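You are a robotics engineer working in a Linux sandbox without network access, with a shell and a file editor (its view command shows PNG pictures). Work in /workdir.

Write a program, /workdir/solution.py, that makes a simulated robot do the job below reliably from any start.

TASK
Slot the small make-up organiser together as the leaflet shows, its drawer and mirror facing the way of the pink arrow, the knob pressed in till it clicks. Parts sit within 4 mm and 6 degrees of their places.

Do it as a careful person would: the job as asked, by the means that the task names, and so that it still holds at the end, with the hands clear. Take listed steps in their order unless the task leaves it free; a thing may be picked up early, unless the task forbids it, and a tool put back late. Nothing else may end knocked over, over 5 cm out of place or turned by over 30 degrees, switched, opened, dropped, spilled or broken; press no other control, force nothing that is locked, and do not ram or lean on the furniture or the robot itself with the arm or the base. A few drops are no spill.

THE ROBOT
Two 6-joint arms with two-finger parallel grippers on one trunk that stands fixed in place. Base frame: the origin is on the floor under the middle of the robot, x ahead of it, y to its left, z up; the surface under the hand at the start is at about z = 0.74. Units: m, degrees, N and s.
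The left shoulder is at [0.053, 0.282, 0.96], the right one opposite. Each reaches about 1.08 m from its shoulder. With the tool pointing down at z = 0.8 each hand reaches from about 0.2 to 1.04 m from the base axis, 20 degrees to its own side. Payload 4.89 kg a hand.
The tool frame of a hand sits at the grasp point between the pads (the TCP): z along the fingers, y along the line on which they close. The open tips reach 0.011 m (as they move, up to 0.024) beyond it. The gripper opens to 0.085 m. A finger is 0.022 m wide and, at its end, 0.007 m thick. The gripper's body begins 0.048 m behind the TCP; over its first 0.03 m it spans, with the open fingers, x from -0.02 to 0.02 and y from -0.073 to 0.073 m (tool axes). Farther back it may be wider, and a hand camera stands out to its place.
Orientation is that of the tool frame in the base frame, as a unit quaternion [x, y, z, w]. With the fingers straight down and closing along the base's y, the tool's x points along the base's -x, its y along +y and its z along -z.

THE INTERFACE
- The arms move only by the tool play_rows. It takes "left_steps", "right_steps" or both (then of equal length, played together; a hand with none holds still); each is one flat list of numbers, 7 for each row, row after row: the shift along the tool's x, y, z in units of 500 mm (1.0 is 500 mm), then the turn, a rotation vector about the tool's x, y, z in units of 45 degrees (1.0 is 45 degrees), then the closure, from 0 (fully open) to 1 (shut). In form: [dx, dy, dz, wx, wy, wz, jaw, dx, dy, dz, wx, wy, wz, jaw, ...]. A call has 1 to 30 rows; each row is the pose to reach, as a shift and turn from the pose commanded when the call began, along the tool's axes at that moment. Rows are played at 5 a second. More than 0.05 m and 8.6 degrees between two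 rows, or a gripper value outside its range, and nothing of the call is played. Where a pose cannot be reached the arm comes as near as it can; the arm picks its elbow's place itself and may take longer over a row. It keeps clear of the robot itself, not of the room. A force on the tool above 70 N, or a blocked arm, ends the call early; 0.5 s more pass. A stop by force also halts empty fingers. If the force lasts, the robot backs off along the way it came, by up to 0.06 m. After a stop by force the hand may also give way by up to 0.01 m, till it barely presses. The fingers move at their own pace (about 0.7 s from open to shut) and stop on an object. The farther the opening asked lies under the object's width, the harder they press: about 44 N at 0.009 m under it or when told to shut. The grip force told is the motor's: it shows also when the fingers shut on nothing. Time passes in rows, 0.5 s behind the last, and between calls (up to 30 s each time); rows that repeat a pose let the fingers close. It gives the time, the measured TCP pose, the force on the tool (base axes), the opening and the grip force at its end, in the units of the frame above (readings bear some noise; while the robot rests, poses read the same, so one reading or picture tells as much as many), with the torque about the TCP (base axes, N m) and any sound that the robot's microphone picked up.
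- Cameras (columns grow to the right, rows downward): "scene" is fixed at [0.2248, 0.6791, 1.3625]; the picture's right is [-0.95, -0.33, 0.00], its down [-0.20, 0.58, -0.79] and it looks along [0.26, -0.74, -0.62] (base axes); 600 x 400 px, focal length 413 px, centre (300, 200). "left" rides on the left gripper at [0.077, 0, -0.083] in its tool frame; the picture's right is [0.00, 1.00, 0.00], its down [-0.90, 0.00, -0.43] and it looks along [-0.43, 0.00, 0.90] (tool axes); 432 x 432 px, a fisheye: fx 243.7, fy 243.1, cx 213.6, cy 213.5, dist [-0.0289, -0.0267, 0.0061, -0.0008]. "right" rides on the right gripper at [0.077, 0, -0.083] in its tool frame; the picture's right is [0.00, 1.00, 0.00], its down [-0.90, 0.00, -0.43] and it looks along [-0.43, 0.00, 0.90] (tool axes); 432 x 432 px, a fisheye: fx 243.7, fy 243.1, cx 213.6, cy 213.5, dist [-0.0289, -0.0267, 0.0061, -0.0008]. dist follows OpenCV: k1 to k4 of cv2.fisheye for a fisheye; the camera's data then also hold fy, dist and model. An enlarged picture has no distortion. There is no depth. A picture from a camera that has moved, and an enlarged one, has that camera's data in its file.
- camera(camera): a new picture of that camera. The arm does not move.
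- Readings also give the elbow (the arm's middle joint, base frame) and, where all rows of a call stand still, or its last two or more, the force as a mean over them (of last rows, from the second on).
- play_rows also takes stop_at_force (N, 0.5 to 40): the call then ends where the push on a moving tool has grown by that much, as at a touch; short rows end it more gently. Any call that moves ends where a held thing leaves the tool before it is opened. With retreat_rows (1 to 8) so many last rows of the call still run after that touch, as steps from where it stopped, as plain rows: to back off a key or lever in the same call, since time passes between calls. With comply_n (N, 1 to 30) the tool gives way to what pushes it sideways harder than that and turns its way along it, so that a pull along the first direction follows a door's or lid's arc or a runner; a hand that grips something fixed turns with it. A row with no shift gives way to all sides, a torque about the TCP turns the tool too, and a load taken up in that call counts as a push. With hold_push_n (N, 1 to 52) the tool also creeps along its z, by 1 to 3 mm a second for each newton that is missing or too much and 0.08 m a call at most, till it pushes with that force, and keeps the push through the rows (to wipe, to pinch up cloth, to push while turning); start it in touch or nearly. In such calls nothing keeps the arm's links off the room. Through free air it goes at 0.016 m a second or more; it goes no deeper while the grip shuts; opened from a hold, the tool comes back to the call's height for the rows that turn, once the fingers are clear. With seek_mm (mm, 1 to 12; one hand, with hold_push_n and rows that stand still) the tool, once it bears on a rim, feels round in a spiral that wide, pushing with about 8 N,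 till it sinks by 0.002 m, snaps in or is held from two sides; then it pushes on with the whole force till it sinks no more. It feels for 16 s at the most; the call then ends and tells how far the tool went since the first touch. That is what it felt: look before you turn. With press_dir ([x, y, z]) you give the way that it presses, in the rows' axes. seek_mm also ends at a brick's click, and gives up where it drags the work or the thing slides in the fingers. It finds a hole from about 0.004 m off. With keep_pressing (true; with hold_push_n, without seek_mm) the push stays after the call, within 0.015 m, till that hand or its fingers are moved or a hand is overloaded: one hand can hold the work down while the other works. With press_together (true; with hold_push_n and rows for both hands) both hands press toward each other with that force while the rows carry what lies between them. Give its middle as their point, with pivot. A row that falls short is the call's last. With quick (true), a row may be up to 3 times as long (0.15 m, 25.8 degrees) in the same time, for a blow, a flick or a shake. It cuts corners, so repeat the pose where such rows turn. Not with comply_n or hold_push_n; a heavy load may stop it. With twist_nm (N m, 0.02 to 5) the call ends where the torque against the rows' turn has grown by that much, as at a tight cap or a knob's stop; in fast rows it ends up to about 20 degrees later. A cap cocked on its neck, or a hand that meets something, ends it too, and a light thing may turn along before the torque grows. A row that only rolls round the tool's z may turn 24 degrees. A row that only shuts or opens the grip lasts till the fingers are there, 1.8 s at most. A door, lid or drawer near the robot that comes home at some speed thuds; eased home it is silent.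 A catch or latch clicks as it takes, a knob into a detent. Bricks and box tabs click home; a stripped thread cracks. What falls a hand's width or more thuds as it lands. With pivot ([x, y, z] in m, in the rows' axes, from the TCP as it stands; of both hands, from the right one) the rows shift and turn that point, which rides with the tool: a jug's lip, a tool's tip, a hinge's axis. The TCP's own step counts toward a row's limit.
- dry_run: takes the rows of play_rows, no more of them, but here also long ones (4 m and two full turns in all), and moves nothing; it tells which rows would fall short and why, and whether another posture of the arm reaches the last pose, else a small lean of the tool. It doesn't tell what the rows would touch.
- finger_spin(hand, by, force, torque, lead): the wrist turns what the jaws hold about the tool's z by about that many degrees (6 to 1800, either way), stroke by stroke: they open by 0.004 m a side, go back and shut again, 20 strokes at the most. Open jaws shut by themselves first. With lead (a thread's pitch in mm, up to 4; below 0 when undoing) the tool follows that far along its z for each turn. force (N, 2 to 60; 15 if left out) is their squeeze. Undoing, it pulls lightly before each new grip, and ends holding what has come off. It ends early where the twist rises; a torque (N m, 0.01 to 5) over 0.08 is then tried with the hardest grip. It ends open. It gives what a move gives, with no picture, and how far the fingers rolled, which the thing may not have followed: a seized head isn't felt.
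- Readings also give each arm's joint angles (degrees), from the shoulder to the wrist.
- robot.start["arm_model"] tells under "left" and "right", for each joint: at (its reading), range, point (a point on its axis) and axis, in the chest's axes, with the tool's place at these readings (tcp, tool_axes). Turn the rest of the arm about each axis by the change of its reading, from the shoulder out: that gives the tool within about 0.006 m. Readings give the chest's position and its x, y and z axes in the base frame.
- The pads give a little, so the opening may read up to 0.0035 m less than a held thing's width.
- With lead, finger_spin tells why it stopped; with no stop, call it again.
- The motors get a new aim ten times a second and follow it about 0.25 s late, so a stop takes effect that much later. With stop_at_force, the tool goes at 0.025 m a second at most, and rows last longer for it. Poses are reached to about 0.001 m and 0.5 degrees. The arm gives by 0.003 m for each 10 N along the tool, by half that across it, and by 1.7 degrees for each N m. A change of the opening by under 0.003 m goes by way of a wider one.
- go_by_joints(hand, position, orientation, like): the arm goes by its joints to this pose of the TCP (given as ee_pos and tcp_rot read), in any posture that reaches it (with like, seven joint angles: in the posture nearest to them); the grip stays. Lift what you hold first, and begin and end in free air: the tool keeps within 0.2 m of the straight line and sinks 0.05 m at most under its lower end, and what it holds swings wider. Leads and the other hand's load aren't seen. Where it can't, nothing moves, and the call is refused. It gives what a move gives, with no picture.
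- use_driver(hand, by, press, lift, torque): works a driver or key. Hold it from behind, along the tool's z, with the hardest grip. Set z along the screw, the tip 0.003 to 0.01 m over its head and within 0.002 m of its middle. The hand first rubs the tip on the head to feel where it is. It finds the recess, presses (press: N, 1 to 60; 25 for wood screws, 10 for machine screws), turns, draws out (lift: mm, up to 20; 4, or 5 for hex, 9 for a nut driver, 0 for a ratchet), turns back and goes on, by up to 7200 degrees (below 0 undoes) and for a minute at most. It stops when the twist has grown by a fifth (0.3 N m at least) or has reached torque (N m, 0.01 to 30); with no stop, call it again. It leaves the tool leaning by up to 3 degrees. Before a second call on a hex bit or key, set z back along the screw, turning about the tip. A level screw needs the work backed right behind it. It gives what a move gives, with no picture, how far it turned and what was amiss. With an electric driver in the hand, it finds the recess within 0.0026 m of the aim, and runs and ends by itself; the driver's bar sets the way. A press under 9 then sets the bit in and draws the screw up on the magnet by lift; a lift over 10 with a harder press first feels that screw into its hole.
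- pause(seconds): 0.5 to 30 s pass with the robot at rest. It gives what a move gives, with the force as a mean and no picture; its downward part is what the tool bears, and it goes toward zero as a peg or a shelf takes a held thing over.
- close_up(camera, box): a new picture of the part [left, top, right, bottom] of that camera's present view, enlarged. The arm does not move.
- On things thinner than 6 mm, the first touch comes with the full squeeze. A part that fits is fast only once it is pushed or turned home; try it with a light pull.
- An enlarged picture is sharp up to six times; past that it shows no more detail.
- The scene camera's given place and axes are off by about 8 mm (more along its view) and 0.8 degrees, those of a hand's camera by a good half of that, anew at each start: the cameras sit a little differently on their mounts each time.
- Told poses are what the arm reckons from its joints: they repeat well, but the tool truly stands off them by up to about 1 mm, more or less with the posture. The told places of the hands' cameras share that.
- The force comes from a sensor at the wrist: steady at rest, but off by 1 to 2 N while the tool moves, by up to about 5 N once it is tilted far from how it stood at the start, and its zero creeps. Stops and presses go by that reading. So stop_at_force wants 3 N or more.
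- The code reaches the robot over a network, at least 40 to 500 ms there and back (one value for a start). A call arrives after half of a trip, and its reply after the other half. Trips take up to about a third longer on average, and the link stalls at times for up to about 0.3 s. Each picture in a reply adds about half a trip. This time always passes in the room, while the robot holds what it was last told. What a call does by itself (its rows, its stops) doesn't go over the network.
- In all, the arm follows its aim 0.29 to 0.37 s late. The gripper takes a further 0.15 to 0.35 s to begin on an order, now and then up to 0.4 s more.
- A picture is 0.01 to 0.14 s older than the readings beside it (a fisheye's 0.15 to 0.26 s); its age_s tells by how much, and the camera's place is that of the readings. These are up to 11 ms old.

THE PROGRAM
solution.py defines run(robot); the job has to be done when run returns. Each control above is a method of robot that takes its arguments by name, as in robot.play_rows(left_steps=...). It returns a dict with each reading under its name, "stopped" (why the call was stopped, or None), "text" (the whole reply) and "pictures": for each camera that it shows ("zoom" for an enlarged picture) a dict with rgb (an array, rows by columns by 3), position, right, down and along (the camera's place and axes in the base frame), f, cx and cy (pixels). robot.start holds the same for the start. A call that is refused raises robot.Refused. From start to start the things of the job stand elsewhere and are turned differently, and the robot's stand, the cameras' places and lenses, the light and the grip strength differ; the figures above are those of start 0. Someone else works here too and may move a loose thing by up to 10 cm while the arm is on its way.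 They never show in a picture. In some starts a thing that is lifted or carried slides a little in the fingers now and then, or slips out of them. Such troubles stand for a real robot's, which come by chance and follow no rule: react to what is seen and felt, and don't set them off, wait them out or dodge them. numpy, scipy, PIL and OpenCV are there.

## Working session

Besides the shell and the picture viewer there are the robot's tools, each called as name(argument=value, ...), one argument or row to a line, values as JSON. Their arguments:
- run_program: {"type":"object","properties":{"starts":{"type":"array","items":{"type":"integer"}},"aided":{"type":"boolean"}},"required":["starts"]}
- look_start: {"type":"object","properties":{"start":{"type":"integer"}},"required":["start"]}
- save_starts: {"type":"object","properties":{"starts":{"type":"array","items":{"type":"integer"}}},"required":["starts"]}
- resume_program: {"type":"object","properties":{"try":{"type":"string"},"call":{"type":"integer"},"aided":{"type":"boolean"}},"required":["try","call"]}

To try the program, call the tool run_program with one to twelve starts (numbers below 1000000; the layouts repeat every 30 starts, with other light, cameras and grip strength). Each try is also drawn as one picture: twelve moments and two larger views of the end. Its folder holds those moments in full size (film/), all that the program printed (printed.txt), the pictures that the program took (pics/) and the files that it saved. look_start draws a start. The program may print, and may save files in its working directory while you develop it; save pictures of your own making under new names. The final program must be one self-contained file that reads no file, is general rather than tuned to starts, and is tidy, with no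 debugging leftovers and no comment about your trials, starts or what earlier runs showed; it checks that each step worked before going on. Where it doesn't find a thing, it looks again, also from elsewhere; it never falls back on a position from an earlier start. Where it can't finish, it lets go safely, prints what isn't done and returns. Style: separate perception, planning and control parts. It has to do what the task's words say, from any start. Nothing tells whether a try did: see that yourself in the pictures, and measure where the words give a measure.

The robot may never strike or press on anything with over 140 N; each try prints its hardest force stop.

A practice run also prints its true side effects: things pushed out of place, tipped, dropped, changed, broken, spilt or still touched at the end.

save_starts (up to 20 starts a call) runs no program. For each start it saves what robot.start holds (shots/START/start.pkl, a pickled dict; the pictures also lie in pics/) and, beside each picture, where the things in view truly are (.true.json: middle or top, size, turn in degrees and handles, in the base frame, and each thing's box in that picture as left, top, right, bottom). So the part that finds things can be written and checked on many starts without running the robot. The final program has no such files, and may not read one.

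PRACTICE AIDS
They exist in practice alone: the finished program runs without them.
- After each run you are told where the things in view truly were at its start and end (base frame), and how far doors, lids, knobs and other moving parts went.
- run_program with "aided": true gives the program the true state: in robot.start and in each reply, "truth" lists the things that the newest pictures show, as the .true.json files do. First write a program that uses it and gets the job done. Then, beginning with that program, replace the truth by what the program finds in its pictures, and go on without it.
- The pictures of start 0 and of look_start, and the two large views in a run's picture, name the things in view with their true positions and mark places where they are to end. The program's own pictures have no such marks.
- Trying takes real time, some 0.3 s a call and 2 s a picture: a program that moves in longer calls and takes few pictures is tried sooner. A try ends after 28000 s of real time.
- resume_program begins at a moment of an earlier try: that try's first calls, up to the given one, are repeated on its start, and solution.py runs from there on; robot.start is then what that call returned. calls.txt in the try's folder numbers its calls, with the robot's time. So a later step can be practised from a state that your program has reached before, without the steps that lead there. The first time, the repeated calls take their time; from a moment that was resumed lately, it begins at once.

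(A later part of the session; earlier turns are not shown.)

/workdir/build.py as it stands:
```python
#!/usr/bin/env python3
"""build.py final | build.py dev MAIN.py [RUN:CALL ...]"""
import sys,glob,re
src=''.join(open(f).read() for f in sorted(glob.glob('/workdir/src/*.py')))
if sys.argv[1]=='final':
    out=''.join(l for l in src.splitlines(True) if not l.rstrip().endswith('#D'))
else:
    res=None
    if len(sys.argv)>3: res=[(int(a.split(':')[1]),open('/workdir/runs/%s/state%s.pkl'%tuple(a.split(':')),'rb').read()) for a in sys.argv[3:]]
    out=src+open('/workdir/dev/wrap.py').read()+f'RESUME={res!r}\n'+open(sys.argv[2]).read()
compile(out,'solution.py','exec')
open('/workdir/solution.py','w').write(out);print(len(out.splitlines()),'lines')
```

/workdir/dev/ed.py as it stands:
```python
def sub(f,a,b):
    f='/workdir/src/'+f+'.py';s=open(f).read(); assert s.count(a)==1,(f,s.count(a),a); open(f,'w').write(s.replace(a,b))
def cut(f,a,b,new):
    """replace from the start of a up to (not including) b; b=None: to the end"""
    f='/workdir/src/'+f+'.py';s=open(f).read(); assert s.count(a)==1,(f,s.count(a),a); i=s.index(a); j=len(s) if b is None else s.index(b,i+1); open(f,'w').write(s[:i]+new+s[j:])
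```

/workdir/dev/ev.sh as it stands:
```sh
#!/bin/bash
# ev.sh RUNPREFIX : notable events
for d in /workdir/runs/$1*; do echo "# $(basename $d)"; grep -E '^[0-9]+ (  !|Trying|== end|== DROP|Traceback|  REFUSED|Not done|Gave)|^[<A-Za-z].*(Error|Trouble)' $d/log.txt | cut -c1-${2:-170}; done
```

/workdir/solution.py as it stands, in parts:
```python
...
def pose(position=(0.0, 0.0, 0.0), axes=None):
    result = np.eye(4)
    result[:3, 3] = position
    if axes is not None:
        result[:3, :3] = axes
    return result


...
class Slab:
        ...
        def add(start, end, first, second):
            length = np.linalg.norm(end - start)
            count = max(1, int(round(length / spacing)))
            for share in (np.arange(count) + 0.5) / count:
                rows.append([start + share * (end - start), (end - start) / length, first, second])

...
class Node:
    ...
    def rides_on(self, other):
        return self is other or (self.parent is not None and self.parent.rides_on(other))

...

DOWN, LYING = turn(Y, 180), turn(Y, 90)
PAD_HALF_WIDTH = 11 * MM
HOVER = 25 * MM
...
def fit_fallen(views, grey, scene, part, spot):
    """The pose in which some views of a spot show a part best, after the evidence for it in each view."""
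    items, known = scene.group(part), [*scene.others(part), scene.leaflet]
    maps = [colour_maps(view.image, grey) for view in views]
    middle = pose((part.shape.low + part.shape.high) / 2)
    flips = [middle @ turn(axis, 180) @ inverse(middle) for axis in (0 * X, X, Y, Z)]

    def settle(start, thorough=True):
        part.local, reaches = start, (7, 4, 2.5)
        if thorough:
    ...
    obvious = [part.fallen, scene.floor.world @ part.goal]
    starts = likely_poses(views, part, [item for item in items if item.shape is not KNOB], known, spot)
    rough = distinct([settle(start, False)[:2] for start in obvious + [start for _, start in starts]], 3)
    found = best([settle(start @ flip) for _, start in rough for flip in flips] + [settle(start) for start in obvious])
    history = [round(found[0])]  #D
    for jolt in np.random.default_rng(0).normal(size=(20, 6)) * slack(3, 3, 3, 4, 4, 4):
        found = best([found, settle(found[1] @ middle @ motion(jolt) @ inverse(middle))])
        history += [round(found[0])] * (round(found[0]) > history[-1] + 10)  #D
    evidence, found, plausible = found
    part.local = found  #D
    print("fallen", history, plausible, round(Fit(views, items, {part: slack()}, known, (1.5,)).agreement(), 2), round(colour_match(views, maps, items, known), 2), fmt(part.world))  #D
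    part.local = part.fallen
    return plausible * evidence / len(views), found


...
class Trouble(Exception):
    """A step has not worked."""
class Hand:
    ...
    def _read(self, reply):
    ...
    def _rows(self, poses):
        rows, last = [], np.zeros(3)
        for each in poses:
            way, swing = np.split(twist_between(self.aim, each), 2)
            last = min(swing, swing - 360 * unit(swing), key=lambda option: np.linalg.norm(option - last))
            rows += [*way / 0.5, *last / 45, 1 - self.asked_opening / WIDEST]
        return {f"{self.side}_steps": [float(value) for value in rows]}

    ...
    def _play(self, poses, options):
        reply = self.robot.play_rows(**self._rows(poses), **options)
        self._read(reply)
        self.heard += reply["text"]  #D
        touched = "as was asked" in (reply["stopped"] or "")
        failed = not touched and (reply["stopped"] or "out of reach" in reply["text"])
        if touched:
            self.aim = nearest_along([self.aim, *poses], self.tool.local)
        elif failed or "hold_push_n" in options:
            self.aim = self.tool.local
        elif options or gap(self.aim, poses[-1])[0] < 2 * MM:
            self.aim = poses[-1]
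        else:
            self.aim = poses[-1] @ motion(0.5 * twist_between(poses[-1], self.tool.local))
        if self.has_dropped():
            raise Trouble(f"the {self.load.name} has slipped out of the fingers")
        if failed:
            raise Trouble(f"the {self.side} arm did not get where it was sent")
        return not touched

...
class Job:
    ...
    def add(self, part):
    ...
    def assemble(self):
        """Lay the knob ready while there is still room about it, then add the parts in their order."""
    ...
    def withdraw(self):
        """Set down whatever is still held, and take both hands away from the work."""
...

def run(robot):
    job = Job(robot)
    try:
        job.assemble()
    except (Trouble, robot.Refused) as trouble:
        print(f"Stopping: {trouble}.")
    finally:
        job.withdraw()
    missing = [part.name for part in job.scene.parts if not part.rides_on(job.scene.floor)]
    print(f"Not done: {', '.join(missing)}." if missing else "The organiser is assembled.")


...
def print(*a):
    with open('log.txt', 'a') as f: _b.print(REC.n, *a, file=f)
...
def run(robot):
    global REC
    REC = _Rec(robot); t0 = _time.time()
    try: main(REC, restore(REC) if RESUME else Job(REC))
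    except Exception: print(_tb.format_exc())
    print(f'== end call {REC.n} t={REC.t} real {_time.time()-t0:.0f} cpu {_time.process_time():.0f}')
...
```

run_program(
  starts=[60,61,62,64,70,71,73,74,75,80,83,86],
)

```text
start 60: the program ran to its end; ended at 1159 s after 514 calls; force stops 0; side effects: none; picture: runs/027_start60/film.png
truly, at the start (base frame, m): white organiser floor middle [0.4, -0.022, 0.745], turned -94.0 degrees; low white side middle [0.446, 0.217, 0.789], turned -94.0 degrees; low white side middle [0.486, 0.214, 0.789], turned -94.0 degrees; tall white wall middle [0.526, 0.211, 0.82], turned -94.0 degrees; tall white wall middle [0.566, 0.208, 0.82], turned -94.0 degrees; pink pocket front middle [0.448, -0.229, 0.778], turned -91.0 degrees; lilac divider middle [0.524, -0.23, 0.789], turned -91.0 degrees; pink pocket front middle [0.486, -0.229, 0.778], turned -91.0 degrees; lilac divider middle [0.562, -0.23, 0.789], turned -91.0 degrees; long pink back middle [0.55, -0.011, 0.794], turned -79.0 degrees; small organiser drawer middle [0.31, -0.211, 0.762], turned -96.0 degrees; lilac drawer cover middle [0.291, 0.236, 0.752], turned -158.0 degrees; cat-ear mirror middle [0.41, -0.228, 0.779], turned -91.0 degrees; gold drawer knob middle [0.263, 0.011, 0.751], turned -94.0 degrees; leaflet middle [0.75, 0.048, 0.873], turned -99.0 degrees; green muslin cloth middle [0.608, 0.419, 0.757], its own corners [[0.612, 0.517, 0.742], [0.675, 0.499, 0.741], [0.724, 0.367, 0.753], [0.516, 0.406, 0.744]], 31% lying open
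truly, at the end (base frame, m): white organiser floor middle [0.406, -0.022, 0.745], turned -94.0 degrees; low white side middle [0.398, -0.129, 0.785], turned -4.0 degrees; low white side middle [0.413, 0.086, 0.785], turned -4.0 degrees; tall white wall middle [0.403, -0.064, 0.816], turned -4.0 degrees; tall white wall middle [0.409, 0.021, 0.816], turned -4.0 degrees; pink pocket front middle [0.347, -0.093, 0.774], turned -94.0 degrees; lilac divider middle [0.401, -0.096, 0.785], turned -94.0 degrees; pink pocket front middle [0.357, 0.057, 0.774], turned -94.0 degrees; lilac divider middle [0.411, 0.053, 0.785], turned -94.0 degrees; long pink back middle [0.463, -0.025, 0.798], turned 86.0 degrees; small organiser drawer middle [0.401, -0.021, 0.772], turned -94.0 degrees; lilac drawer cover middle [0.4, -0.022, 0.808], turned -94.0 degrees; cat-ear mirror middle [0.425, -0.022, 0.874], turned -94.0 degrees; gold drawer knob middle [0.335, -0.016, 0.772], turned 86.0 degrees; narrow panel rack middle [0.487, -0.229, 0.754], turned -91.0 degrees; wide panel rack middle [0.506, 0.213, 0.754], turned -94.0 degrees

start 61: the program ran to its end; ended at 895 s after 446 calls; force stops 0; side effects: none; picture: runs/027_start61/film.png
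truly, at the start (base frame, m): white organiser floor middle [0.424, -0.021, 0.745], turned -94.0 degrees; low white side middle [0.441, 0.237, 0.789], turned -105.0 degrees; low white side middle [0.48, 0.227, 0.789], turned -105.0 degrees; tall white wall middle [0.518, 0.216, 0.82], turned -105.0 degrees; tall white wall middle [0.557, 0.206, 0.82], turned -105.0 degrees; pink pocket front middle [0.468, -0.232, 0.778], turned -94.0 degrees; lilac divider middle [0.544, -0.237, 0.789], turned -94.0 degrees; pink pocket front middle [0.506, -0.235, 0.778], turned -94.0 degrees; lilac divider middle [0.582, -0.24, 0.789], turned -94.0 degrees; long pink back middle [0.561, -0.003, 0.794], turned -95.0 degrees; small organiser drawer middle [0.312, -0.204, 0.762], turned -86.0 degrees; lilac drawer cover middle [0.271, 0.076, 0.752], turned 175.0 degrees; cat-ear mirror middle [0.431, -0.229, 0.779], turned -94.0 degrees; gold drawer knob middle [0.288, 0.207, 0.751], turned -26.0 degrees; wide panel rack middle [0.499, 0.221, 0.754], turned -105.0 degrees; narrow panel rack middle [0.506, -0.235, 0.754], turned -94.0 degrees
truly, at the end (base frame, m): white organiser floor middle [0.429, -0.021, 0.745], turned -93.0 degrees; low white side middle [0.422, -0.129, 0.785], turned -3.0 degrees; low white side middle [0.435, 0.086, 0.785], turned -3.0 degrees; tall white wall middle [0.426, -0.064, 0.816], turned -3.0 degrees; tall white wall middle [0.431, 0.021, 0.816], turned -4.0 degrees; pink pocket front middle [0.37, -0.093, 0.774], turned -93.0 degrees; lilac divider middle [0.424, -0.096, 0.785], turned -93.0 degrees; pink pocket front middle [0.379, 0.057, 0.774], turned -93.0 degrees; lilac divider middle [0.433, 0.054, 0.785], turned -93.0 degrees; long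 pink back middle [0.486, -0.025, 0.798], turned -93.0 degrees; small organiser drawer middle [0.424, -0.021, 0.772], turned -93.0 degrees; lilac drawer cover middle [0.424, -0.021, 0.808], turned -93.0 degrees; cat-ear mirror middle [0.448, -0.022, 0.874], turned -93.0 degrees; gold drawer knob middle [0.358, -0.017, 0.772], turned 87.0 degrees; narrow panel rack middle [0.506, -0.234, 0.754], turned -94.0 degrees; wide panel rack middle [0.499, 0.221, 0.754], turned -105.0 degrees

start 62: the program ran to its end; ended at 836 s after 444 calls; force stops 0; side effects: none; picture: runs/027_start62/film.png
truly, at the start (base frame, m): white organiser floor middle [0.415, -0.005, 0.745], turned -90.0 degrees; low white side middle [0.433, 0.253, 0.789], turned -105.0 degrees; low white side middle [0.472, 0.242, 0.789], turned -105.0 degrees; tall white wall middle [0.511, 0.232, 0.82], turned -105.0 degrees; tall white wall middle [0.549, 0.221, 0.82], turned -105.0 degrees; pink pocket front middle [0.434, -0.202, 0.778], turned -88.0 degrees; lilac divider middle [0.51, -0.199, 0.789], turned -88.0 degrees; pink pocket front middle [0.472, -0.201, 0.778], turned -88.0 degrees; lilac divider middle [0.548, -0.198, 0.789], turned -88.0 degrees; long pink back middle [0.554, -0.017, 0.794], turned -87.0 degrees; small organiser drawer middle [0.289, -0.231, 0.762], turned -87.0 degrees; lilac drawer cover middle [0.272, 0.097, 0.752], turned 4.0 degrees; cat-ear mirror middle [0.396, -0.204, 0.779], turned -88.0 degrees; gold drawer knob middle [0.502, 0.001, 0.751], turned -22.0 degrees; leaflet middle [0.714, 0.006, 0.873], turned -94.0 degrees; wide panel rack middle [0.491, 0.237, 0.754], turned -105.0 degrees
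truly, at the end (base frame, m): white organiser floor middle [0.42, -0.003, 0.745], turned -90.0 degrees; low white side middle [0.419, -0.11, 0.785], turned 0.0 degrees; low white side middle [0.42, 0.105, 0.785], turned 0.0 degrees; tall white wall middle [0.42, -0.045, 0.816], turned 0.0 degrees; tall white wall middle [0.42, 0.04, 0.816], turned 0.0 degrees; pink pocket front middle [0.366, -0.078, 0.774], turned -90.0 degrees; lilac divider middle [0.419, -0.078, 0.785], turned -90.0 degrees; pink pocket front middle [0.366, 0.072, 0.774], turned -90.0 degrees; lilac divider middle [0.42, 0.072, 0.785], turned -90.0 degrees; long pink back middle [0.477, -0.003, 0.798], turned -90.0 degrees; small organiser drawer middle [0.415, -0.003, 0.772], turned -90.0 degrees; lilac drawer cover middle [0.414, -0.003, 0.808], turned -90.0 degrees; cat-ear mirror middle [0.439, -0.003, 0.874], turned -90.0 degrees; gold drawer knob middle [0.349, -0.003, 0.772], turned 90.0 degrees; wide panel rack middle [0.491, 0.237, 0.754], turned -104.0 degrees; narrow panel rack middle [0.47, -0.201, 0.754], turned -88.0 degrees

start 64: the program ran to its end; ended at 839 s after 435 calls; force stops 0; side effects: none; picture: runs/027_start64/film.png
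truly, at the start (base frame, m): white organiser floor middle [0.354, 0.045, 0.745], turned -1.0 degrees; low white side middle [0.43, 0.26, 0.789], turned -104.0 degrees; low white side middle [0.469, 0.251, 0.789], turned -104.0 degrees; tall white wall middle [0.508, 0.241, 0.82], turned -104.0 degrees; tall white wall middle [0.547, 0.232, 0.82], turned -104.0 degrees; pink pocket front middle [0.442, -0.215, 0.778], turned -91.0 degrees; lilac divider middle [0.518, -0.217, 0.789], turned -91.0 degrees; pink pocket front middle [0.48, -0.216, 0.778], turned -91.0 degrees; lilac divider middle [0.556, -0.218, 0.789], turned -91.0 degrees; long pink back middle [0.531, -0.016, 0.794], turned -94.0 degrees; small organiser drawer middle [0.303, -0.211, 0.762], turned -81.0 degrees; lilac drawer cover middle [0.286, 0.203, 0.752], turned -8.0 degrees; cat-ear mirror middle [0.404, -0.214, 0.779], turned -91.0 degrees; gold drawer knob middle [0.316, -0.128, 0.751], turned 38.0 degrees; leaflet middle [0.712, -0.068, 0.873], turned -92.0 degrees; wide panel rack middle [0.488, 0.246, 0.754], turned -104.0 degrees
truly, at the end (base frame, m): white organiser floor middle [0.356, 0.05, 0.745], turned -1.0 degrees; low white side middle [0.464, 0.048, 0.785], turned 89.0 degrees; low white side middle [0.249, 0.051, 0.785], turned 89.0 degrees; tall white wall middle [0.399, 0.049, 0.816], turned 89.0 degrees; tall white wall middle [0.313, 0.051, 0.816], turned 89.0 degrees; pink pocket front middle [0.43, -0.005, 0.774], turned -1.0 degrees; lilac divider middle [0.431, 0.049, 0.785], turned -1.0 degrees; pink pocket front middle [0.28, -0.003, 0.774], turned -1.0 degrees; lilac divider middle [0.281, 0.051, 0.785], turned -1.0 degrees; long pink back middle [0.357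, 0.107, 0.798], turned 179.0 degrees; small organiser drawer middle [0.356, 0.045, 0.772], turned -1.0 degrees; lilac drawer cover middle [0.356, 0.044, 0.808], turned -1.0 degrees; cat-ear mirror middle [0.357, 0.069, 0.874], turned -1.0 degrees; gold drawer knob middle [0.355, -0.021, 0.772], turned -1.0 degrees; wide panel rack middle [0.488, 0.246, 0.754], turned -104.0 degrees; narrow panel rack middle [0.48, -0.216, 0.754], turned -91.0 degrees

start 70: the program ran to its end; ended at 1075 s after 524 calls; force stops 0; side effects: none; picture: runs/027_start70/film.png
truly, at the start (base frame, m): white organiser floor middle [0.427, -0.014, 0.745], turned -95.0 degrees; low white side middle [0.422, 0.213, 0.789], turned -81.0 degrees; low white side middle [0.461, 0.219, 0.789], turned -81.0 degrees; tall white wall middle [0.501, 0.226, 0.82], turned -81.0 degrees; tall white wall middle [0.54, 0.232, 0.82], turned -81.0 degrees; pink pocket front middle [0.461, -0.212, 0.778], turned -85.0 degrees; lilac divider middle [0.537, -0.205, 0.789], turned -85.0 degrees; pink pocket front middle [0.499, -0.208, 0.778], turned -85.0 degrees; lilac divider middle [0.575, -0.202, 0.789], turned -85.0 degrees; long pink back middle [0.574, -0.019, 0.794], turned -95.0 degrees; small organiser drawer middle [0.291, -0.208, 0.762], turned -89.0 degrees; lilac drawer cover middle [0.316, 0.245, 0.752], turned -177.0 degrees; cat-ear mirror middle [0.424, -0.215, 0.779], turned -85.0 degrees; gold drawer knob middle [0.284, -0.276, 0.751], turned 103.0 degrees; narrow panel rack middle [0.499, -0.208, 0.754], turned -85.0 degrees; pink eyeshadow pan middle [0.594, -0.518, 0.747], turned -93.0 degrees
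truly, at the end (base frame, m): white organiser floor middle [0.443, -0.015, 0.745], turned -95.0 degrees; low white side middle [0.435, -0.122, 0.785], turned -4.0 degrees; low white side middle [0.452, 0.093, 0.785], turned -5.0 degrees; tall white wall middle [0.44, -0.057, 0.816], turned -4.0 degrees; tall white wall middle [0.447, 0.028, 0.816], turned -5.0 degrees; pink pocket front middle [0.383, -0.085, 0.774], turned -95.0 degrees; lilac divider middle [0.437, -0.089, 0.785], turned -95.0 degrees; pink pocket front middle [0.396, 0.065, 0.774], turned -94.0 degrees; lilac divider middle [0.449, 0.06, 0.785], turned -94.0 degrees; long pink back middle [0.501, -0.019, 0.798], turned 85.0 degrees; small organiser drawer middle [0.437, -0.015, 0.772], turned -95.0 degrees; lilac drawer cover middle [0.438, -0.014, 0.808], turned -95.0 degrees; cat-ear mirror middle [0.463, -0.016, 0.874], turned -95.0 degrees; gold drawer knob middle [0.372, -0.009, 0.772], turned 85.0 degrees; narrow panel rack middle [0.498, -0.209, 0.754], turned -85.0 degrees; leaflet middle [0.735, -0.039, 0.873], turned -96.0 degrees

start 71: the program ran to its end; ended at 843 s after 456 calls; force stops 0; side effects: none; picture: runs/027_start71/film.png
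truly, at the start (base frame, m): white organiser floor middle [0.399, -0.066, 0.745], turned -88.0 degrees; low white side middle [0.417, 0.16, 0.789], turned -85.0 degrees; low white side middle [0.456, 0.163, 0.789], turned -85.0 degrees; tall white wall middle [0.496, 0.167, 0.82], turned -85.0 degrees; tall white wall middle [0.536, 0.17, 0.82], turned -85.0 degrees; pink pocket front middle [0.442, -0.273, 0.778], turned -88.0 degrees; lilac divider middle [0.518, -0.271, 0.789], turned -88.0 degrees; pink pocket front middle [0.48, -0.272, 0.778], turned -88.0 degrees; lilac divider middle [0.556, -0.269, 0.789], turned -88.0 degrees; long pink back middle [0.547, -0.092, 0.794], turned -89.0 degrees; small organiser drawer middle [0.295, -0.261, 0.762], turned -97.0 degrees; lilac drawer cover middle [0.299, 0.163, 0.752], turned -28.0 degrees; cat-ear mirror middle [0.404, -0.275, 0.779], turned -88.0 degrees; gold drawer knob middle [0.358, -0.336, 0.751], turned 73.0 degrees; narrow panel rack middle [0.48, -0.272, 0.754], turned -88.0 degrees; leaflet middle [0.699, -0.108, 0.873], turned -89.0 degrees
truly, at the end (base frame, m): white organiser floor middle [0.406, -0.065, 0.745], turned -87.0 degrees; low white side middle [0.412, -0.172, 0.785], turned 3.0 degrees; low white side middle [0.4, 0.043, 0.785], turned 3.0 degrees; tall white wall middle [0.408, -0.107, 0.816], turned 3.0 degrees; tall white wall middle [0.404, -0.022, 0.816], turned 3.0 degrees; pink pocket front middle [0.356, -0.143, 0.774], turned -87.0 degrees; lilac divider middle [0.41, -0.14, 0.785], turned -87.0 degrees; pink pocket front middle [0.348, 0.008, 0.774], turned -87.0 degrees; lilac divider middle [0.402, 0.01, 0.785], turned -87.0 degrees; long pink back middle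 [0.463, -0.062, 0.798], turned -87.0 degrees; small organiser drawer middle [0.401, -0.065, 0.772], turned -87.0 degrees; lilac drawer cover middle [0.401, -0.065, 0.808], turned -87.0 degrees; cat-ear mirror middle [0.425, -0.064, 0.874], turned -87.0 degrees; gold drawer knob middle [0.335, -0.068, 0.772], turned 93.0 degrees; narrow panel rack middle [0.482, -0.272, 0.754], turned -88.0 degrees; leaflet middle [0.699, -0.108, 0.873], turned -89.0 degrees

start 73: the program ran to its end; ended at 909 s after 470 calls; force stops 0; side effects: none; picture: runs/027_start73/film.png
truly, at the start (base frame, m): white organiser floor middle [0.488, 0.034, 0.745], turned -90.0 degrees; low white side middle [0.507, 0.291, 0.789], turned -85.0 degrees; low white side middle [0.547, 0.294, 0.789], turned -85.0 degrees; tall white wall middle [0.587, 0.298, 0.82], turned -85.0 degrees; tall white wall middle [0.626, 0.301, 0.82], turned -85.0 degrees; pink pocket front middle [0.599, -0.165, 0.778], turned -96.0 degrees; lilac divider middle [0.675, -0.172, 0.789], turned -96.0 degrees; pink pocket front middle [0.637, -0.169, 0.778], turned -96.0 degrees; lilac divider middle [0.713, -0.176, 0.789], turned -96.0 degrees; long pink back middle [0.667, 0.075, 0.794], turned -71.0 degrees; small organiser drawer middle [0.425, -0.169, 0.762], turned -106.0 degrees; lilac drawer cover middle [0.397, 0.264, 0.752], turned -12.0 degrees; cat-ear mirror middle [0.561, -0.161, 0.779], turned -96.0 degrees; gold drawer knob middle [0.352, 0.1, 0.751], turned 144.0 degrees; narrow panel rack middle [0.637, -0.169, 0.754], turned -96.0 degrees; green muslin cloth middle [0.708, 0.469, 0.757], its own corners [[0.712, 0.567, 0.742], [0.775, 0.549, 0.741], [0.824, 0.417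, 0.753], [0.616, 0.456, 0.744]], 31% lying open
truly, at the end (base frame, m): white organiser floor middle [0.495, 0.033, 0.745], turned -90.0 degrees; low white side middle [0.495, -0.074, 0.785], turned 0.0 degrees; low white side middle [0.496, 0.141, 0.785], turned 0.0 degrees; tall white wall middle [0.495, -0.009, 0.816], turned 0.0 degrees; tall white wall middle [0.496, 0.076, 0.816], turned 0.0 degrees; pink pocket front middle [0.441, -0.042, 0.774], turned -90.0 degrees; lilac divider middle [0.495, -0.042, 0.785], turned -90.0 degrees; pink pocket front middle [0.442, 0.109, 0.774], turned -90.0 degrees; lilac divider middle [0.496, 0.108, 0.785], turned -90.0 degrees; long pink back middle [0.552, 0.033, 0.798], turned 90.0 degrees; small organiser drawer middle [0.49, 0.032, 0.772], turned -90.0 degrees; lilac drawer cover middle [0.49, 0.033, 0.808], turned -90.0 degrees; cat-ear mirror middle [0.515, 0.033, 0.874], turned -90.0 degrees; gold drawer knob middle [0.424, 0.033, 0.772], turned -90.0 degrees; narrow panel rack middle [0.637, -0.169, 0.754], turned -96.0 degrees; wide panel rack middle [0.567, 0.296, 0.754], turned -85.0 degrees

start 74: the program ran to its end; ended at 850 s after 443 calls; force stops 0; side effects: none; picture: runs/027_start74/film.png
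truly, at the start (base frame, m): white organiser floor middle [0.401, -0.006, 0.745], turned -86.0 degrees; low white side middle [0.425, 0.204, 0.789], turned -83.0 degrees; low white side middle [0.465, 0.209, 0.789], turned -83.0 degrees; tall white wall middle [0.505, 0.213, 0.82], turned -83.0 degrees; tall white wall middle [0.545, 0.218, 0.82], turned -83.0 degrees; pink pocket front middle [0.434, -0.21, 0.778], turned -89.0 degrees; lilac divider middle [0.51, -0.209, 0.789], turned -89.0 degrees; pink pocket front middle [0.472, -0.209, 0.778], turned -89.0 degrees; lilac divider middle [0.548, -0.208, 0.789], turned -89.0 degrees; long pink back middle [0.518, -0.021, 0.794], turned -89.0 degrees; small organiser drawer middle [0.291, -0.21, 0.762], turned -90.0 degrees; lilac drawer cover middle [0.313, 0.222, 0.752], turned -25.0 degrees; cat-ear mirror middle [0.396, -0.21, 0.779], turned -89.0 degrees; gold drawer knob middle [0.273, -0.01, 0.751], turned 170.0 degrees; wide panel rack middle [0.485, 0.211, 0.754], turned -83.0 degrees; leaflet middle [0.732, 0.055, 0.873], turned -101.0 degrees
truly, at the end (base frame, m): white organiser floor middle [0.407, -0.008, 0.745], turned -87.0 degrees; low white side middle [0.413, -0.115, 0.785], turned 3.0 degrees; low white side middle [0.401, 0.1, 0.785], turned 3.0 degrees; tall white wall middle [0.41, -0.05, 0.816], turned 3.0 degrees; tall white wall middle [0.405, 0.035, 0.816], turned 3.0 degrees; pink pocket front middle [0.357, -0.086, 0.774], turned -87.0 degrees; lilac divider middle [0.411, -0.083, 0.785], turned -87.0 degrees; pink pocket front middle [0.349, 0.065, 0.774], turned -87.0 degrees; lilac divider middle [0.403, 0.067, 0.785], turned -87.0 degrees; long pink back middle [0.464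, -0.004, 0.798], turned 93.0 degrees; small organiser drawer middle [0.402, -0.008, 0.772], turned -87.0 degrees; lilac drawer cover middle [0.402, -0.007, 0.808], turned -87.0 degrees; cat-ear mirror middle [0.426, -0.006, 0.874], turned -87.0 degrees; gold drawer knob middle [0.336, -0.012, 0.772], turned -87.0 degrees; narrow panel rack middle [0.473, -0.209, 0.754], turned -90.0 degrees; wide panel rack middle [0.485, 0.211, 0.754], turned -83.0 degrees

start 75: the program ran to its end; ended at 995 s after 443 calls; force stops 0; side effects: none; picture: runs/027_start75/film.png
truly, at the start (base frame, m): white organiser floor middle [0.399, 0.039, 0.745], turned -90.0 degrees; low white side middle [0.463, 0.263, 0.789], turned -78.0 degrees; low white side middle [0.502, 0.272, 0.789], turned -78.0 degrees; tall white wall middle [0.541, 0.28, 0.82], turned -78.0 degrees; tall white wall middle [0.58, 0.288, 0.82], turned -78.0 degrees; pink pocket front middle [0.461, -0.163, 0.778], turned -88.0 degrees; lilac divider middle [0.537, -0.161, 0.789], turned -88.0 degrees; pink pocket front middle [0.499, -0.162, 0.778], turned -88.0 degrees; lilac divider middle [0.575, -0.16, 0.789], turned -88.0 degrees; long pink back middle [0.568, 0.03, 0.794], turned -114.0 degrees; small organiser drawer middle [0.321, -0.154, 0.762], turned -101.0 degrees; lilac drawer cover middle [0.284, 0.277, 0.752], turned 132.0 degrees; cat-ear mirror middle [0.423, -0.164, 0.779], turned -88.0 degrees; gold drawer knob middle [0.505, 0.076, 0.751], turned -155.0 degrees; narrow panel rack middle [0.499, -0.162, 0.754], turned -88.0 degrees; grey eyeshadow pan middle [0.528, -0.468, 0.747], turned -97.0 degrees
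truly, at the end (base frame, m): white organiser floor middle [0.405, 0.038, 0.745], turned -89.0 degrees; low white side middle [0.406, -0.069, 0.785], turned 1.0 degrees; low white side middle [0.404, 0.146, 0.785], turned 1.0 degrees; tall white wall middle [0.405, -0.004, 0.816], turned 1.0 degrees; tall white wall middle [0.404, 0.081, 0.816], turned 1.0 degrees; pink pocket front middle [0.352, -0.037, 0.774], turned -89.0 degrees; lilac divider middle [0.405, -0.037, 0.785], turned -90.0 degrees; pink pocket front middle [0.35, 0.113, 0.774], turned -89.0 degrees; lilac divider middle [0.404, 0.113, 0.785], turned -89.0 degrees; long pink back middle [0.462, 0.039, 0.798], turned -89.0 degrees; small organiser drawer middle [0.4, 0.039, 0.772], turned -89.0 degrees; lilac drawer cover middle [0.399, 0.038, 0.808], turned -89.0 degrees; cat-ear mirror middle [0.424, 0.038, 0.874], turned -89.0 degrees; gold drawer knob middle [0.334, 0.038, 0.772], turned -89.0 degrees; wide panel rack middle [0.522, 0.276, 0.754], turned -78.0 degrees; narrow panel rack middle [0.498, -0.162, 0.754], turned -88.0 degrees

start 80: the program ran to its end; ended at 860 s after 447 calls; force stops 0; side effects: none; picture: runs/027_start80/film.png
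truly, at the start (base frame, m): white organiser floor middle [0.497, 0.027, 0.745], turned -88.0 degrees; low white side middle [0.523, 0.26, 0.789], turned -83.0 degrees; low white side middle [0.562, 0.265, 0.789], turned -83.0 degrees; tall white wall middle [0.602, 0.27, 0.82], turned -83.0 degrees; tall white wall middle [0.642, 0.275, 0.82], turned -83.0 degrees; pink pocket front middle [0.539, -0.162, 0.778], turned -86.0 degrees; lilac divider middle [0.615, -0.157, 0.789], turned -86.0 degrees; pink pocket front middle [0.577, -0.16, 0.778], turned -86.0 degrees; lilac divider middle [0.653, -0.155, 0.789], turned -86.0 degrees; long pink back middle [0.633, 0.04, 0.794], turned -94.0 degrees; small organiser drawer middle [0.382, -0.168, 0.762], turned -96.0 degrees; lilac drawer cover middle [0.421, 0.274, 0.752], turned -175.0 degrees; cat-ear mirror middle [0.501, -0.165, 0.779], turned -86.0 degrees; gold drawer knob middle [0.605, -0.063, 0.751], turned 165.0 degrees; narrow panel rack middle [0.577, -0.16, 0.754], turned -86.0 degrees; wide panel rack middle [0.582, 0.268, 0.754], turned -83.0 degrees
truly, at the end (base frame, m): white organiser floor middle [0.505, 0.026, 0.745], turned -88.0 degrees; low white side middle [0.51, -0.082, 0.785], turned 2.0 degrees; low white side middle [0.5, 0.133, 0.785], turned 2.0 degrees; tall white wall middle [0.507, -0.017, 0.816], turned 2.0 degrees; tall white wall middle [0.503, 0.068, 0.816], turned 2.0 degrees; pink pocket front middle [0.454, -0.052, 0.774], turned -88.0 degrees; lilac divider middle [0.508, -0.049, 0.785], turned -88.0 degrees; pink pocket front middle [0.448, 0.098, 0.774], turned -87.0 degrees; lilac divider middle [0.502, 0.101, 0.785], turned -87.0 degrees; long pink back middle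 [0.562, 0.028, 0.798], turned 92.0 degrees; small organiser drawer middle [0.5, 0.026, 0.772], turned -88.0 degrees; lilac drawer cover middle [0.5, 0.025, 0.808], turned -87.0 degrees; cat-ear mirror middle [0.524, 0.026, 0.874], turned -87.0 degrees; gold drawer knob middle [0.434, 0.023, 0.772], turned 93.0 degrees; wide panel rack middle [0.582, 0.268, 0.754], turned -83.0 degrees; narrow panel rack middle [0.577, -0.16, 0.754], turned -86.0 degrees

start 83: the program ran to its end; ended at 903 s after 449 calls; force stops 0; side effects: none; picture: runs/027_start83/film.png
truly, at the start (base frame, m): white organiser floor middle [0.465, -0.105, 0.745], turned -90.0 degrees; low white side middle [0.526, 0.107, 0.789], turned -93.0 degrees; low white side middle [0.566, 0.105, 0.789], turned -93.0 degrees; tall white wall middle [0.606, 0.102, 0.82], turned -93.0 degrees; tall white wall middle [0.646, 0.1, 0.82], turned -93.0 degrees; pink pocket front middle [0.542, -0.294, 0.778], turned -99.0 degrees; lilac divider middle [0.617, -0.307, 0.789], turned -99.0 degrees; pink pocket front middle [0.579, -0.301, 0.778], turned -99.0 degrees; lilac divider middle [0.654, -0.313, 0.789], turned -99.0 degrees; long pink back middle [0.605, -0.107, 0.794], turned -92.0 degrees; small organiser drawer middle [0.359, -0.299, 0.762], turned -96.0 degrees; lilac drawer cover middle [0.323, 0.017, 0.752], turned 10.0 degrees; cat-ear mirror middle [0.504, -0.288, 0.779], turned -99.0 degrees; gold drawer knob middle [0.349, -0.087, 0.751], turned -157.0 degrees; wide panel rack middle [0.586, 0.104, 0.754], turned -93.0 degrees; narrow panel rack middle [0.579, -0.301, 0.754], turned -99.0 degrees
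truly, at the end (base frame, m): white organiser floor middle [0.472, -0.104, 0.745], turned -89.0 degrees; low white side middle [0.473, -0.211, 0.785], turned 1.0 degrees; low white side middle [0.47, 0.004, 0.785], turned 1.0 degrees; tall white wall middle [0.472, -0.146, 0.816], turned 1.0 degrees; tall white wall middle [0.471, -0.061, 0.816], turned 1.0 degrees; pink pocket front middle [0.419, -0.18, 0.774], turned -89.0 degrees; lilac divider middle [0.473, -0.179, 0.785], turned -89.0 degrees; pink pocket front middle [0.417, -0.029, 0.774], turned -89.0 degrees; lilac divider middle [0.471, -0.029, 0.785], turned -89.0 degrees; long pink back middle [0.529, -0.103, 0.798], turned 91.0 degrees; small organiser drawer middle [0.467, -0.104, 0.772], turned -89.0 degrees; lilac drawer cover middle [0.466, -0.104, 0.808], turned -89.0 degrees; cat-ear mirror middle [0.491, -0.104, 0.874], turned -89.0 degrees; gold drawer knob middle [0.401, -0.105, 0.772], turned 91.0 degrees; wide panel rack middle [0.586, 0.104, 0.754], turned -93.0 degrees; narrow panel rack middle [0.58, -0.301, 0.754], turned -99.0 degrees

start 86: the program ran to its end; ended at 908 s after 434 calls; force stops 0; side effects: none; picture: runs/027_start86/film.png
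truly, at the start (base frame, m): white organiser floor middle [0.536, -0.105, 0.745], turned -89.0 degrees; low white side middle [0.529, 0.114, 0.789], turned -85.0 degrees; low white side middle [0.569, 0.118, 0.789], turned -85.0 degrees; tall white wall middle [0.609, 0.121, 0.82], turned -85.0 degrees; tall white wall middle [0.649, 0.125, 0.82], turned -85.0 degrees; pink pocket front middle [0.559, -0.316, 0.778], turned -97.0 degrees; lilac divider middle [0.634, -0.325, 0.789], turned -97.0 degrees; pink pocket front middle [0.597, -0.321, 0.778], turned -97.0 degrees; lilac divider middle [0.672, -0.33, 0.789], turned -97.0 degrees; long pink back middle [0.678, -0.13, 0.794], turned -100.0 degrees; small organiser drawer middle [0.414, -0.31, 0.762], turned -76.0 degrees; lilac drawer cover middle [0.413, 0.13, 0.752], turned -67.0 degrees; cat-ear mirror middle [0.521, -0.312, 0.779], turned -97.0 degrees; gold drawer knob middle [0.383, 0.001, 0.751], turned 18.0 degrees; wide panel rack middle [0.589, 0.119, 0.754], turned -85.0 degrees; narrow panel rack middle [0.597, -0.321, 0.754], turned -97.0 degrees
truly, at the end (base frame, m): white organiser floor middle [0.542, -0.105, 0.745], turned -89.0 degrees; low white side middle [0.543, -0.212, 0.785], turned 1.0 degrees; low white side middle [0.54, 0.003, 0.785], turned 1.0 degrees; tall white wall middle [0.543, -0.147, 0.816], turned 1.0 degrees; tall white wall middle [0.541, -0.062, 0.816], turned 1.0 degrees; pink pocket front middle [0.489, -0.181, 0.774], turned -89.0 degrees; lilac divider middle [0.543, -0.18, 0.785], turned -89.0 degrees; pink pocket front middle [0.487, -0.031, 0.774], turned -89.0 degrees; lilac divider middle [0.541, -0.03, 0.785], turned -89.0 degrees; long pink back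 middle [0.599, -0.104, 0.798], turned 91.0 degrees; small organiser drawer middle [0.537, -0.106, 0.772], turned -89.0 degrees; lilac drawer cover middle [0.537, -0.105, 0.808], turned -89.0 degrees; cat-ear mirror middle [0.561, -0.105, 0.874], turned -89.0 degrees; gold drawer knob middle [0.471, -0.107, 0.772], turned -89.0 degrees; narrow panel rack middle [0.597, -0.321, 0.754], turned -97.0 degrees; wide panel rack middle [0.589, 0.119, 0.754], turned -85.0 degrees
```

```bash
cd /workdir; bash dev/ev.sh 027 130 | grep -v "it sank\|== end"; grep -c "low route" runs/027*/log.txt | tr '\n' ' '; for f in runs/027_*/log.txt; do sed -n '/next: knob/,/next: cover/p' $f | grep -E "fits|measure floor|hole:" | cut -c1-140 | sed 's/miss.*//;s/floor \[[^]]*\]//' | tr '\n' ' '; echo; done; ls runs/027_start70
```

```text
# 027_start60
113   ! t=224.8 heard: thud
113   ! t=224.8 stopped in row 14 (left hand): the held thing left the tool; the commanded pose is now the measured one
113 Trying again: the second tall wall has slipped out of the fingers.
138 Trying again: the second tall wall has slipped out of the fingers.
139   ! t=300.9 stopped in row 1 (left hand): the held thing left the tool; the commanded pose is now the measured one
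397   ! t=914.7 stopped in row 19 (left hand): the held thing left the tool; the commanded pose is now the measured one
397 Trying again: the knob has slipped out of the fingers.
439   ! t=999.8 heard: snap
# 027_start61
371   ! t=747.3 heard: snap
# 027_start62
370   ! t=705.8 heard: snap
# 027_start64
360   ! t=703.7 heard: snap
# 027_start70
107   ! t=178.0 heard: thud
107 Trying again: the first tall wall has slipped out of the fingers.
108   ! t=178.8 stopped in row 1 (left hand): the held thing left the tool; the commanded pose is now the measured one
138 Trying again: the first tall wall has slipped out of the fingers.
139   ! t=263.2 stopped in row 2 (right hand): the held thing left the tool; the commanded pose is now the measured one
449   ! t=933.5 heard: snap
# 027_start71
363   ! t=675.9 heard: snap
378 Trying again: the cover is not where it was.
# 027_start73
65   ! t=103.9 stopped in row 13 (left hand): the held thing left the tool; the commanded pose is now the measured one
65 Trying again: the knob has slipped out of the fingers.
394   ! t=766.4 heard: snap
# 027_start74
369   ! t=715.0 heard: snap
# 027_start75
365   ! t=824.5 heard: snap
# 027_start80
370   ! t=716.0 heard: snap
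# 027_start83
375   ! t=760.7 heard: snap
# 027_start86
360   ! t=758.9 heard: snap
runs/027_start60/log.txt:4 runs/027_start61/log.txt:2 runs/027_start62/log.txt:3 runs/027_start64/log.txt:3 runs/027_start70/log.txt:3 runs/027_start71/log.txt:3 runs/027_start73/log.txt:4 runs/027_start74/log.txt:3 runs/027_start75/log.txt:3 runs/027_start80/log.txt:3 runs/027_start83/log.txt:3 runs/027_start86/log.txt:3 426    fits [0.64, 0.82] [0.78, 0.77] [-0.25  0.29] 426 measure  part [-0.2   0.12  0.99  0.   -0.88  0.  ]  437 hole: knob [-1.1   0.09 -0.22  0.   -0.06  0.  ]  
358    fits [0.59, 0.77] [0.73, 0.87] [ 0.25 -0.35] 358 measure  part [-0.44 -0.33  0.02 -0.   -1.87 -0.01]  369 hole: knob [ 0.06 -0.15 -0.1   0.01 -0.02 -0.  ]  
357    fits [0.58, 0.71] [0.81, 0.81] [ 0.08 -0.28] 357 measure  part [-0.55 -0.06 -0.1   0.01 -1.66 -0.  ]  368 hole: knob [ 0.12 -0.06 -0.08  0.01 -0.01  0.  ]  
347    fits [0.62, 0.85] [0.89, 0.73] [ 0.03 -0.03] 347 measure  part [-0.74  0.   -0.58 -0.    0.83  0.  ]  358 hole: knob [0.17 0.09 0.06 0.   0.01 0.  ]  
432    fits [0.52, 0.83] [0.67, 0.6] [-0.04  0.04] 432 measure  part [-0.47  0.15  1.78  0.    4.53  0.  ]  443 hole: knob [-0.54  0.23 -0.11 -0.    0.    0.  ]  447 hole: knob [-0.01  0.05 -0.17 -0.   -0.02 -0.  ]  
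350    fits [0.62, 0.85] [0.65, 0.74] [-0.19 -0.22] 350 measure  part [-0.53  0.25 -0.24  0.01  3.52  0.  ]  361 hole: knob [ 1.09  0.33 -0.1   0.   -0.07 -0.  ]  
381    fits [0.66, 0.83] [0.75, 0.71] [-0.44  0.28] 381 measure  part [-0.84  0.08  0.34 -0.   -0.7   0.  ]  392 hole: knob [-0.04 -0.04 -0.02  0.   -0.01 -0.  ]  
356    fits [0.61, 0.74] [0.7, 0.67] [-0.25  0.16] 356 measure  part [-0.49  0.05  0.14  0.   -1.25  0.  ]  367 hole: knob [-0.55 -0.19  0.07 -0.    0.06 -0.  ]  
352    fits [0.6, 0.77] [0.94, 0.84] [ 0.14 -0.17] 352 measure  part [-1.01 -0.25  0.02 -0.01 -0.98 -0.  ]  363 hole: knob [-0.07 -0.08  0.13  0.    0.07  0.  ]  
357    fits [0.61, 0.78] [0.89, 0.82] [-0.23  0.02] 357 measure  part [-0.62 -0.33  0.07 -0.01 -0.12 -0.01]  368 hole: knob [-0.39 -0.12 -0.07  0.01  0.04  0.  ]  
362    fits [0.55, 0.8] [0.94, 0.79] [-0.13  0.06] 362 measure  part [ 1.77  0.14 -0.54  0.   -1.46  0.  ]  373 hole: knob [ 0.42  0.04 -0.11  0.   -0.07 -0.  ]  
347    fits [0.57, 0.89] [0.78, 0.89] [0.24 0.06] 347 measure  part [ 0.04 -0.19 -0.53  0.02  1.39 -0.  ]  358 hole: knob [ 0.35  0.08 -0.22  0.01 -0.03  0.  ]  
calls.txt
fall_127.pkl
fall_160.pkl
film
film.png
log.txt
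pics
printed.txt
rec.pkl
solution.py
state188.pkl
state213.pkl
state237.pkl
state261.pkl
state287.pkl
state311.pkl
state336.pkl
state361.pkl
state385.pkl
state410.pkl
state455.pkl
state46.pkl
state486.pkl
state513.pkl
state522.pkl
state96.pkl
```

View /workdir/runs/027_start70/film.png

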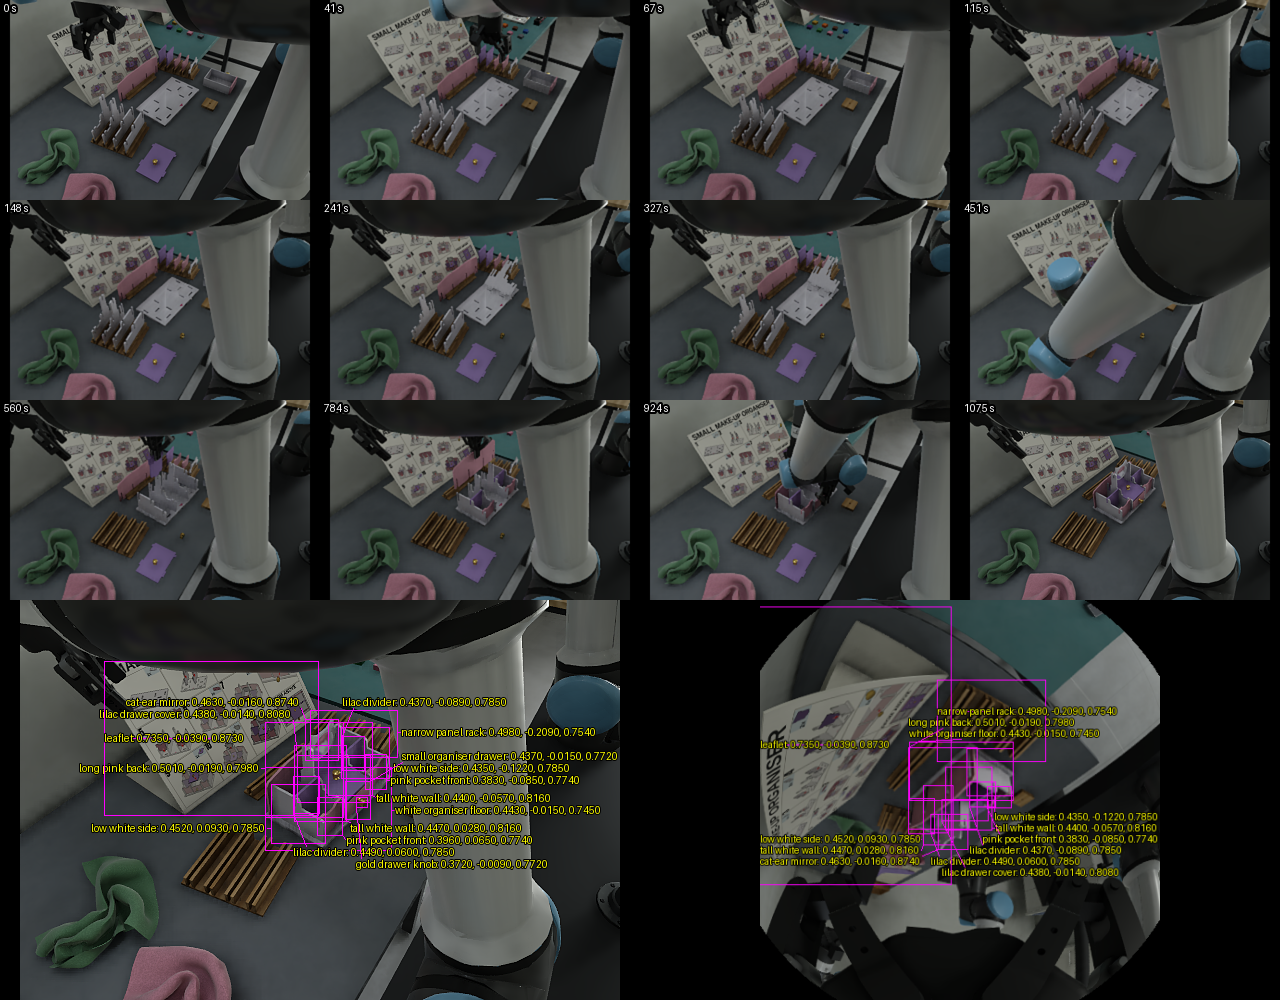

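```bash
cd /workdir && cp -r src src_v6 && cat > /tmp/ed9.py <<'EOF'
exec(open('/workdir/dev/ed.py').read())
cut('60_run','def run(robot):',None,'''def run(robot):
    job = Job(robot)
    try:
        job.assemble()
        print("The organiser is assembled.")
    except (Trouble, robot.Refused) as trouble:
        missing = [part.name for part in job.scene.parts if not part.rides_on(job.scene.floor)]
        print(f"Stopping: {trouble}. Not done: {', '.join(missing) or 'shutting the drawer'}.")
    finally:
        job.withdraw()
''')
sub('40_control','''        reply = self.robot.play_rows(**self._rows(poses), **options)
        self._read(reply)
''','''        try:
            reply = self.robot.play_rows(**self._rows(poses), **options)
        except self.robot.Refused as refusal:
            raise Trouble(f"the {self.side} arm refused a move") from refusal
        self._read(reply)
''')
sub('27_fallen','"""The pose in which some views of a spot show a part best, after the evidence for it in each view."""','"""Seek a part in some views of a spot; gives the evidence per view for its likeliest pose, and that pose."""')
sub('27_fallen','''    evidence, found, plausible = found
    part.local = found  #D''','''    evidence, likeliest, plausible = found
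    part.local = likeliest  #D''')
sub('27_fallen','evidence / len(views), found','evidence / len(views), likeliest')
bar='# '+'='*77+'\n'
sub('15_scene','DOWN, LYING = ',bar+'# The scene: what there is, how each part is held, and where it belongs\n'+bar+'\nDOWN, LYING = ')
EOF
python3 /tmp/ed9.py; python3 build.py final; awk 'length>120{print FNR": "length}' solution.py; grep -n "#" solution.py | grep -v "# ====" ; grep -n "print(\|open(\|checkpoint\|fmt(\|tw(" solution.py; python3 - <<'EOF'
import ast,builtins,collections
s=open('/workdir/solution.py').read();t=ast.parse(s)
defined=set(dir(builtins));loads=collections.Counter()
for n in ast.walk(t):
    if isinstance(n,(ast.FunctionDef,ast.ClassDef)): defined.add(n.name)
    if isinstance(n,ast.Name) and isinstance(n.ctx,ast.Store): defined.add(n.id)
    if isinstance(n,ast.arg): defined.add(n.arg)
    if isinstance(n,ast.ExceptHandler): defined.add(n.name)
    if isinstance(n,ast.alias): defined.add(n.asname or n.name)
print('undefined',{n.id for n in ast.walk(t) if isinstance(n,ast.Name)}-defined)
G={};exec(s,G)
import symtable
def walk(st):
    for c in st.get_children():
        for sym in c.get_symbols():
            if sym.is_global() and sym.get_name() not in G and not hasattr(builtins,sym.get_name()): print('bad global',c.get_name(),sym.get_name())
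        walk(c)
walk(symtable.symtable(s,'s','exec'))
for f in ast.walk(t):
    if isinstance(f,ast.FunctionDef):
        st={n.id for n in ast.walk(f) if isinstance(n,ast.Name) and isinstance(n.ctx,ast.Store)}|{a.arg for a in f.args.args};ld={n.id for n in ast.walk(f) if isinstance(n,ast.Name) and isinstance(n.ctx,ast.Load)}
        if st-ld-{'_'}: print('unused',f.name,st-ld)
EOF
cp solution.py final_v1.py; md5sum solution.py
```

```text
2350 lines
23:# Geometry
294:# The parts, and their places on the organiser's floor
295:# (floor frame: x along it, y away from the pink arrow, z up from its top face)
400:# The scene: what there is, how each part is held, and where it belongs
520:# Perception: fitting shapes to the edges in pictures
827:# Perception: searching pictures for things by their colours
940:# Perception: finding the knob, and how it lies
1004:# Perception: finding a part that has fallen, however it lies
1102:# Perception: a camera's true place on its hand
1122:# Planning: tool poses, viewpoints, grasps and routes
1373:# Planning: picking a fallen part up, and passing it from hand to hand
1498:# Control: one hand with its camera
1724:# Control: taking the cameras to where they see the things
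1975:# The job: the leaflet's steps, each one checked and tried again if need be
1994:    # ----- taking and letting go
2084:    # ----- passing a part from hand to hand
2130:    # ----- the parts that go in from above
2173:    # ----- the knob
2269:    # ----- the order of things
2316:                print(f"Trying again: {trouble}." if tries_left else f"Giving up: {trouble}.")
2345:        print("The organiser is assembled.")
2348:        print(f"Stopping: {trouble}. Not done: {', '.join(missing) or 'shutting the drawer'}.")
undefined set()
1e637c169bbed0d82018d9efa2abbad7  solution.py
```

```bash
cd /workdir && md5sum solution.py final_v1.py && wc -l solution.py && ls runs | tail -3
```

```text
1e637c169bbed0d82018d9efa2abbad7  solution.py
1e637c169bbed0d82018d9efa2abbad7  final_v1.py
2350 solution.py
027_start83
027_start86
knobs_012.pkl
```

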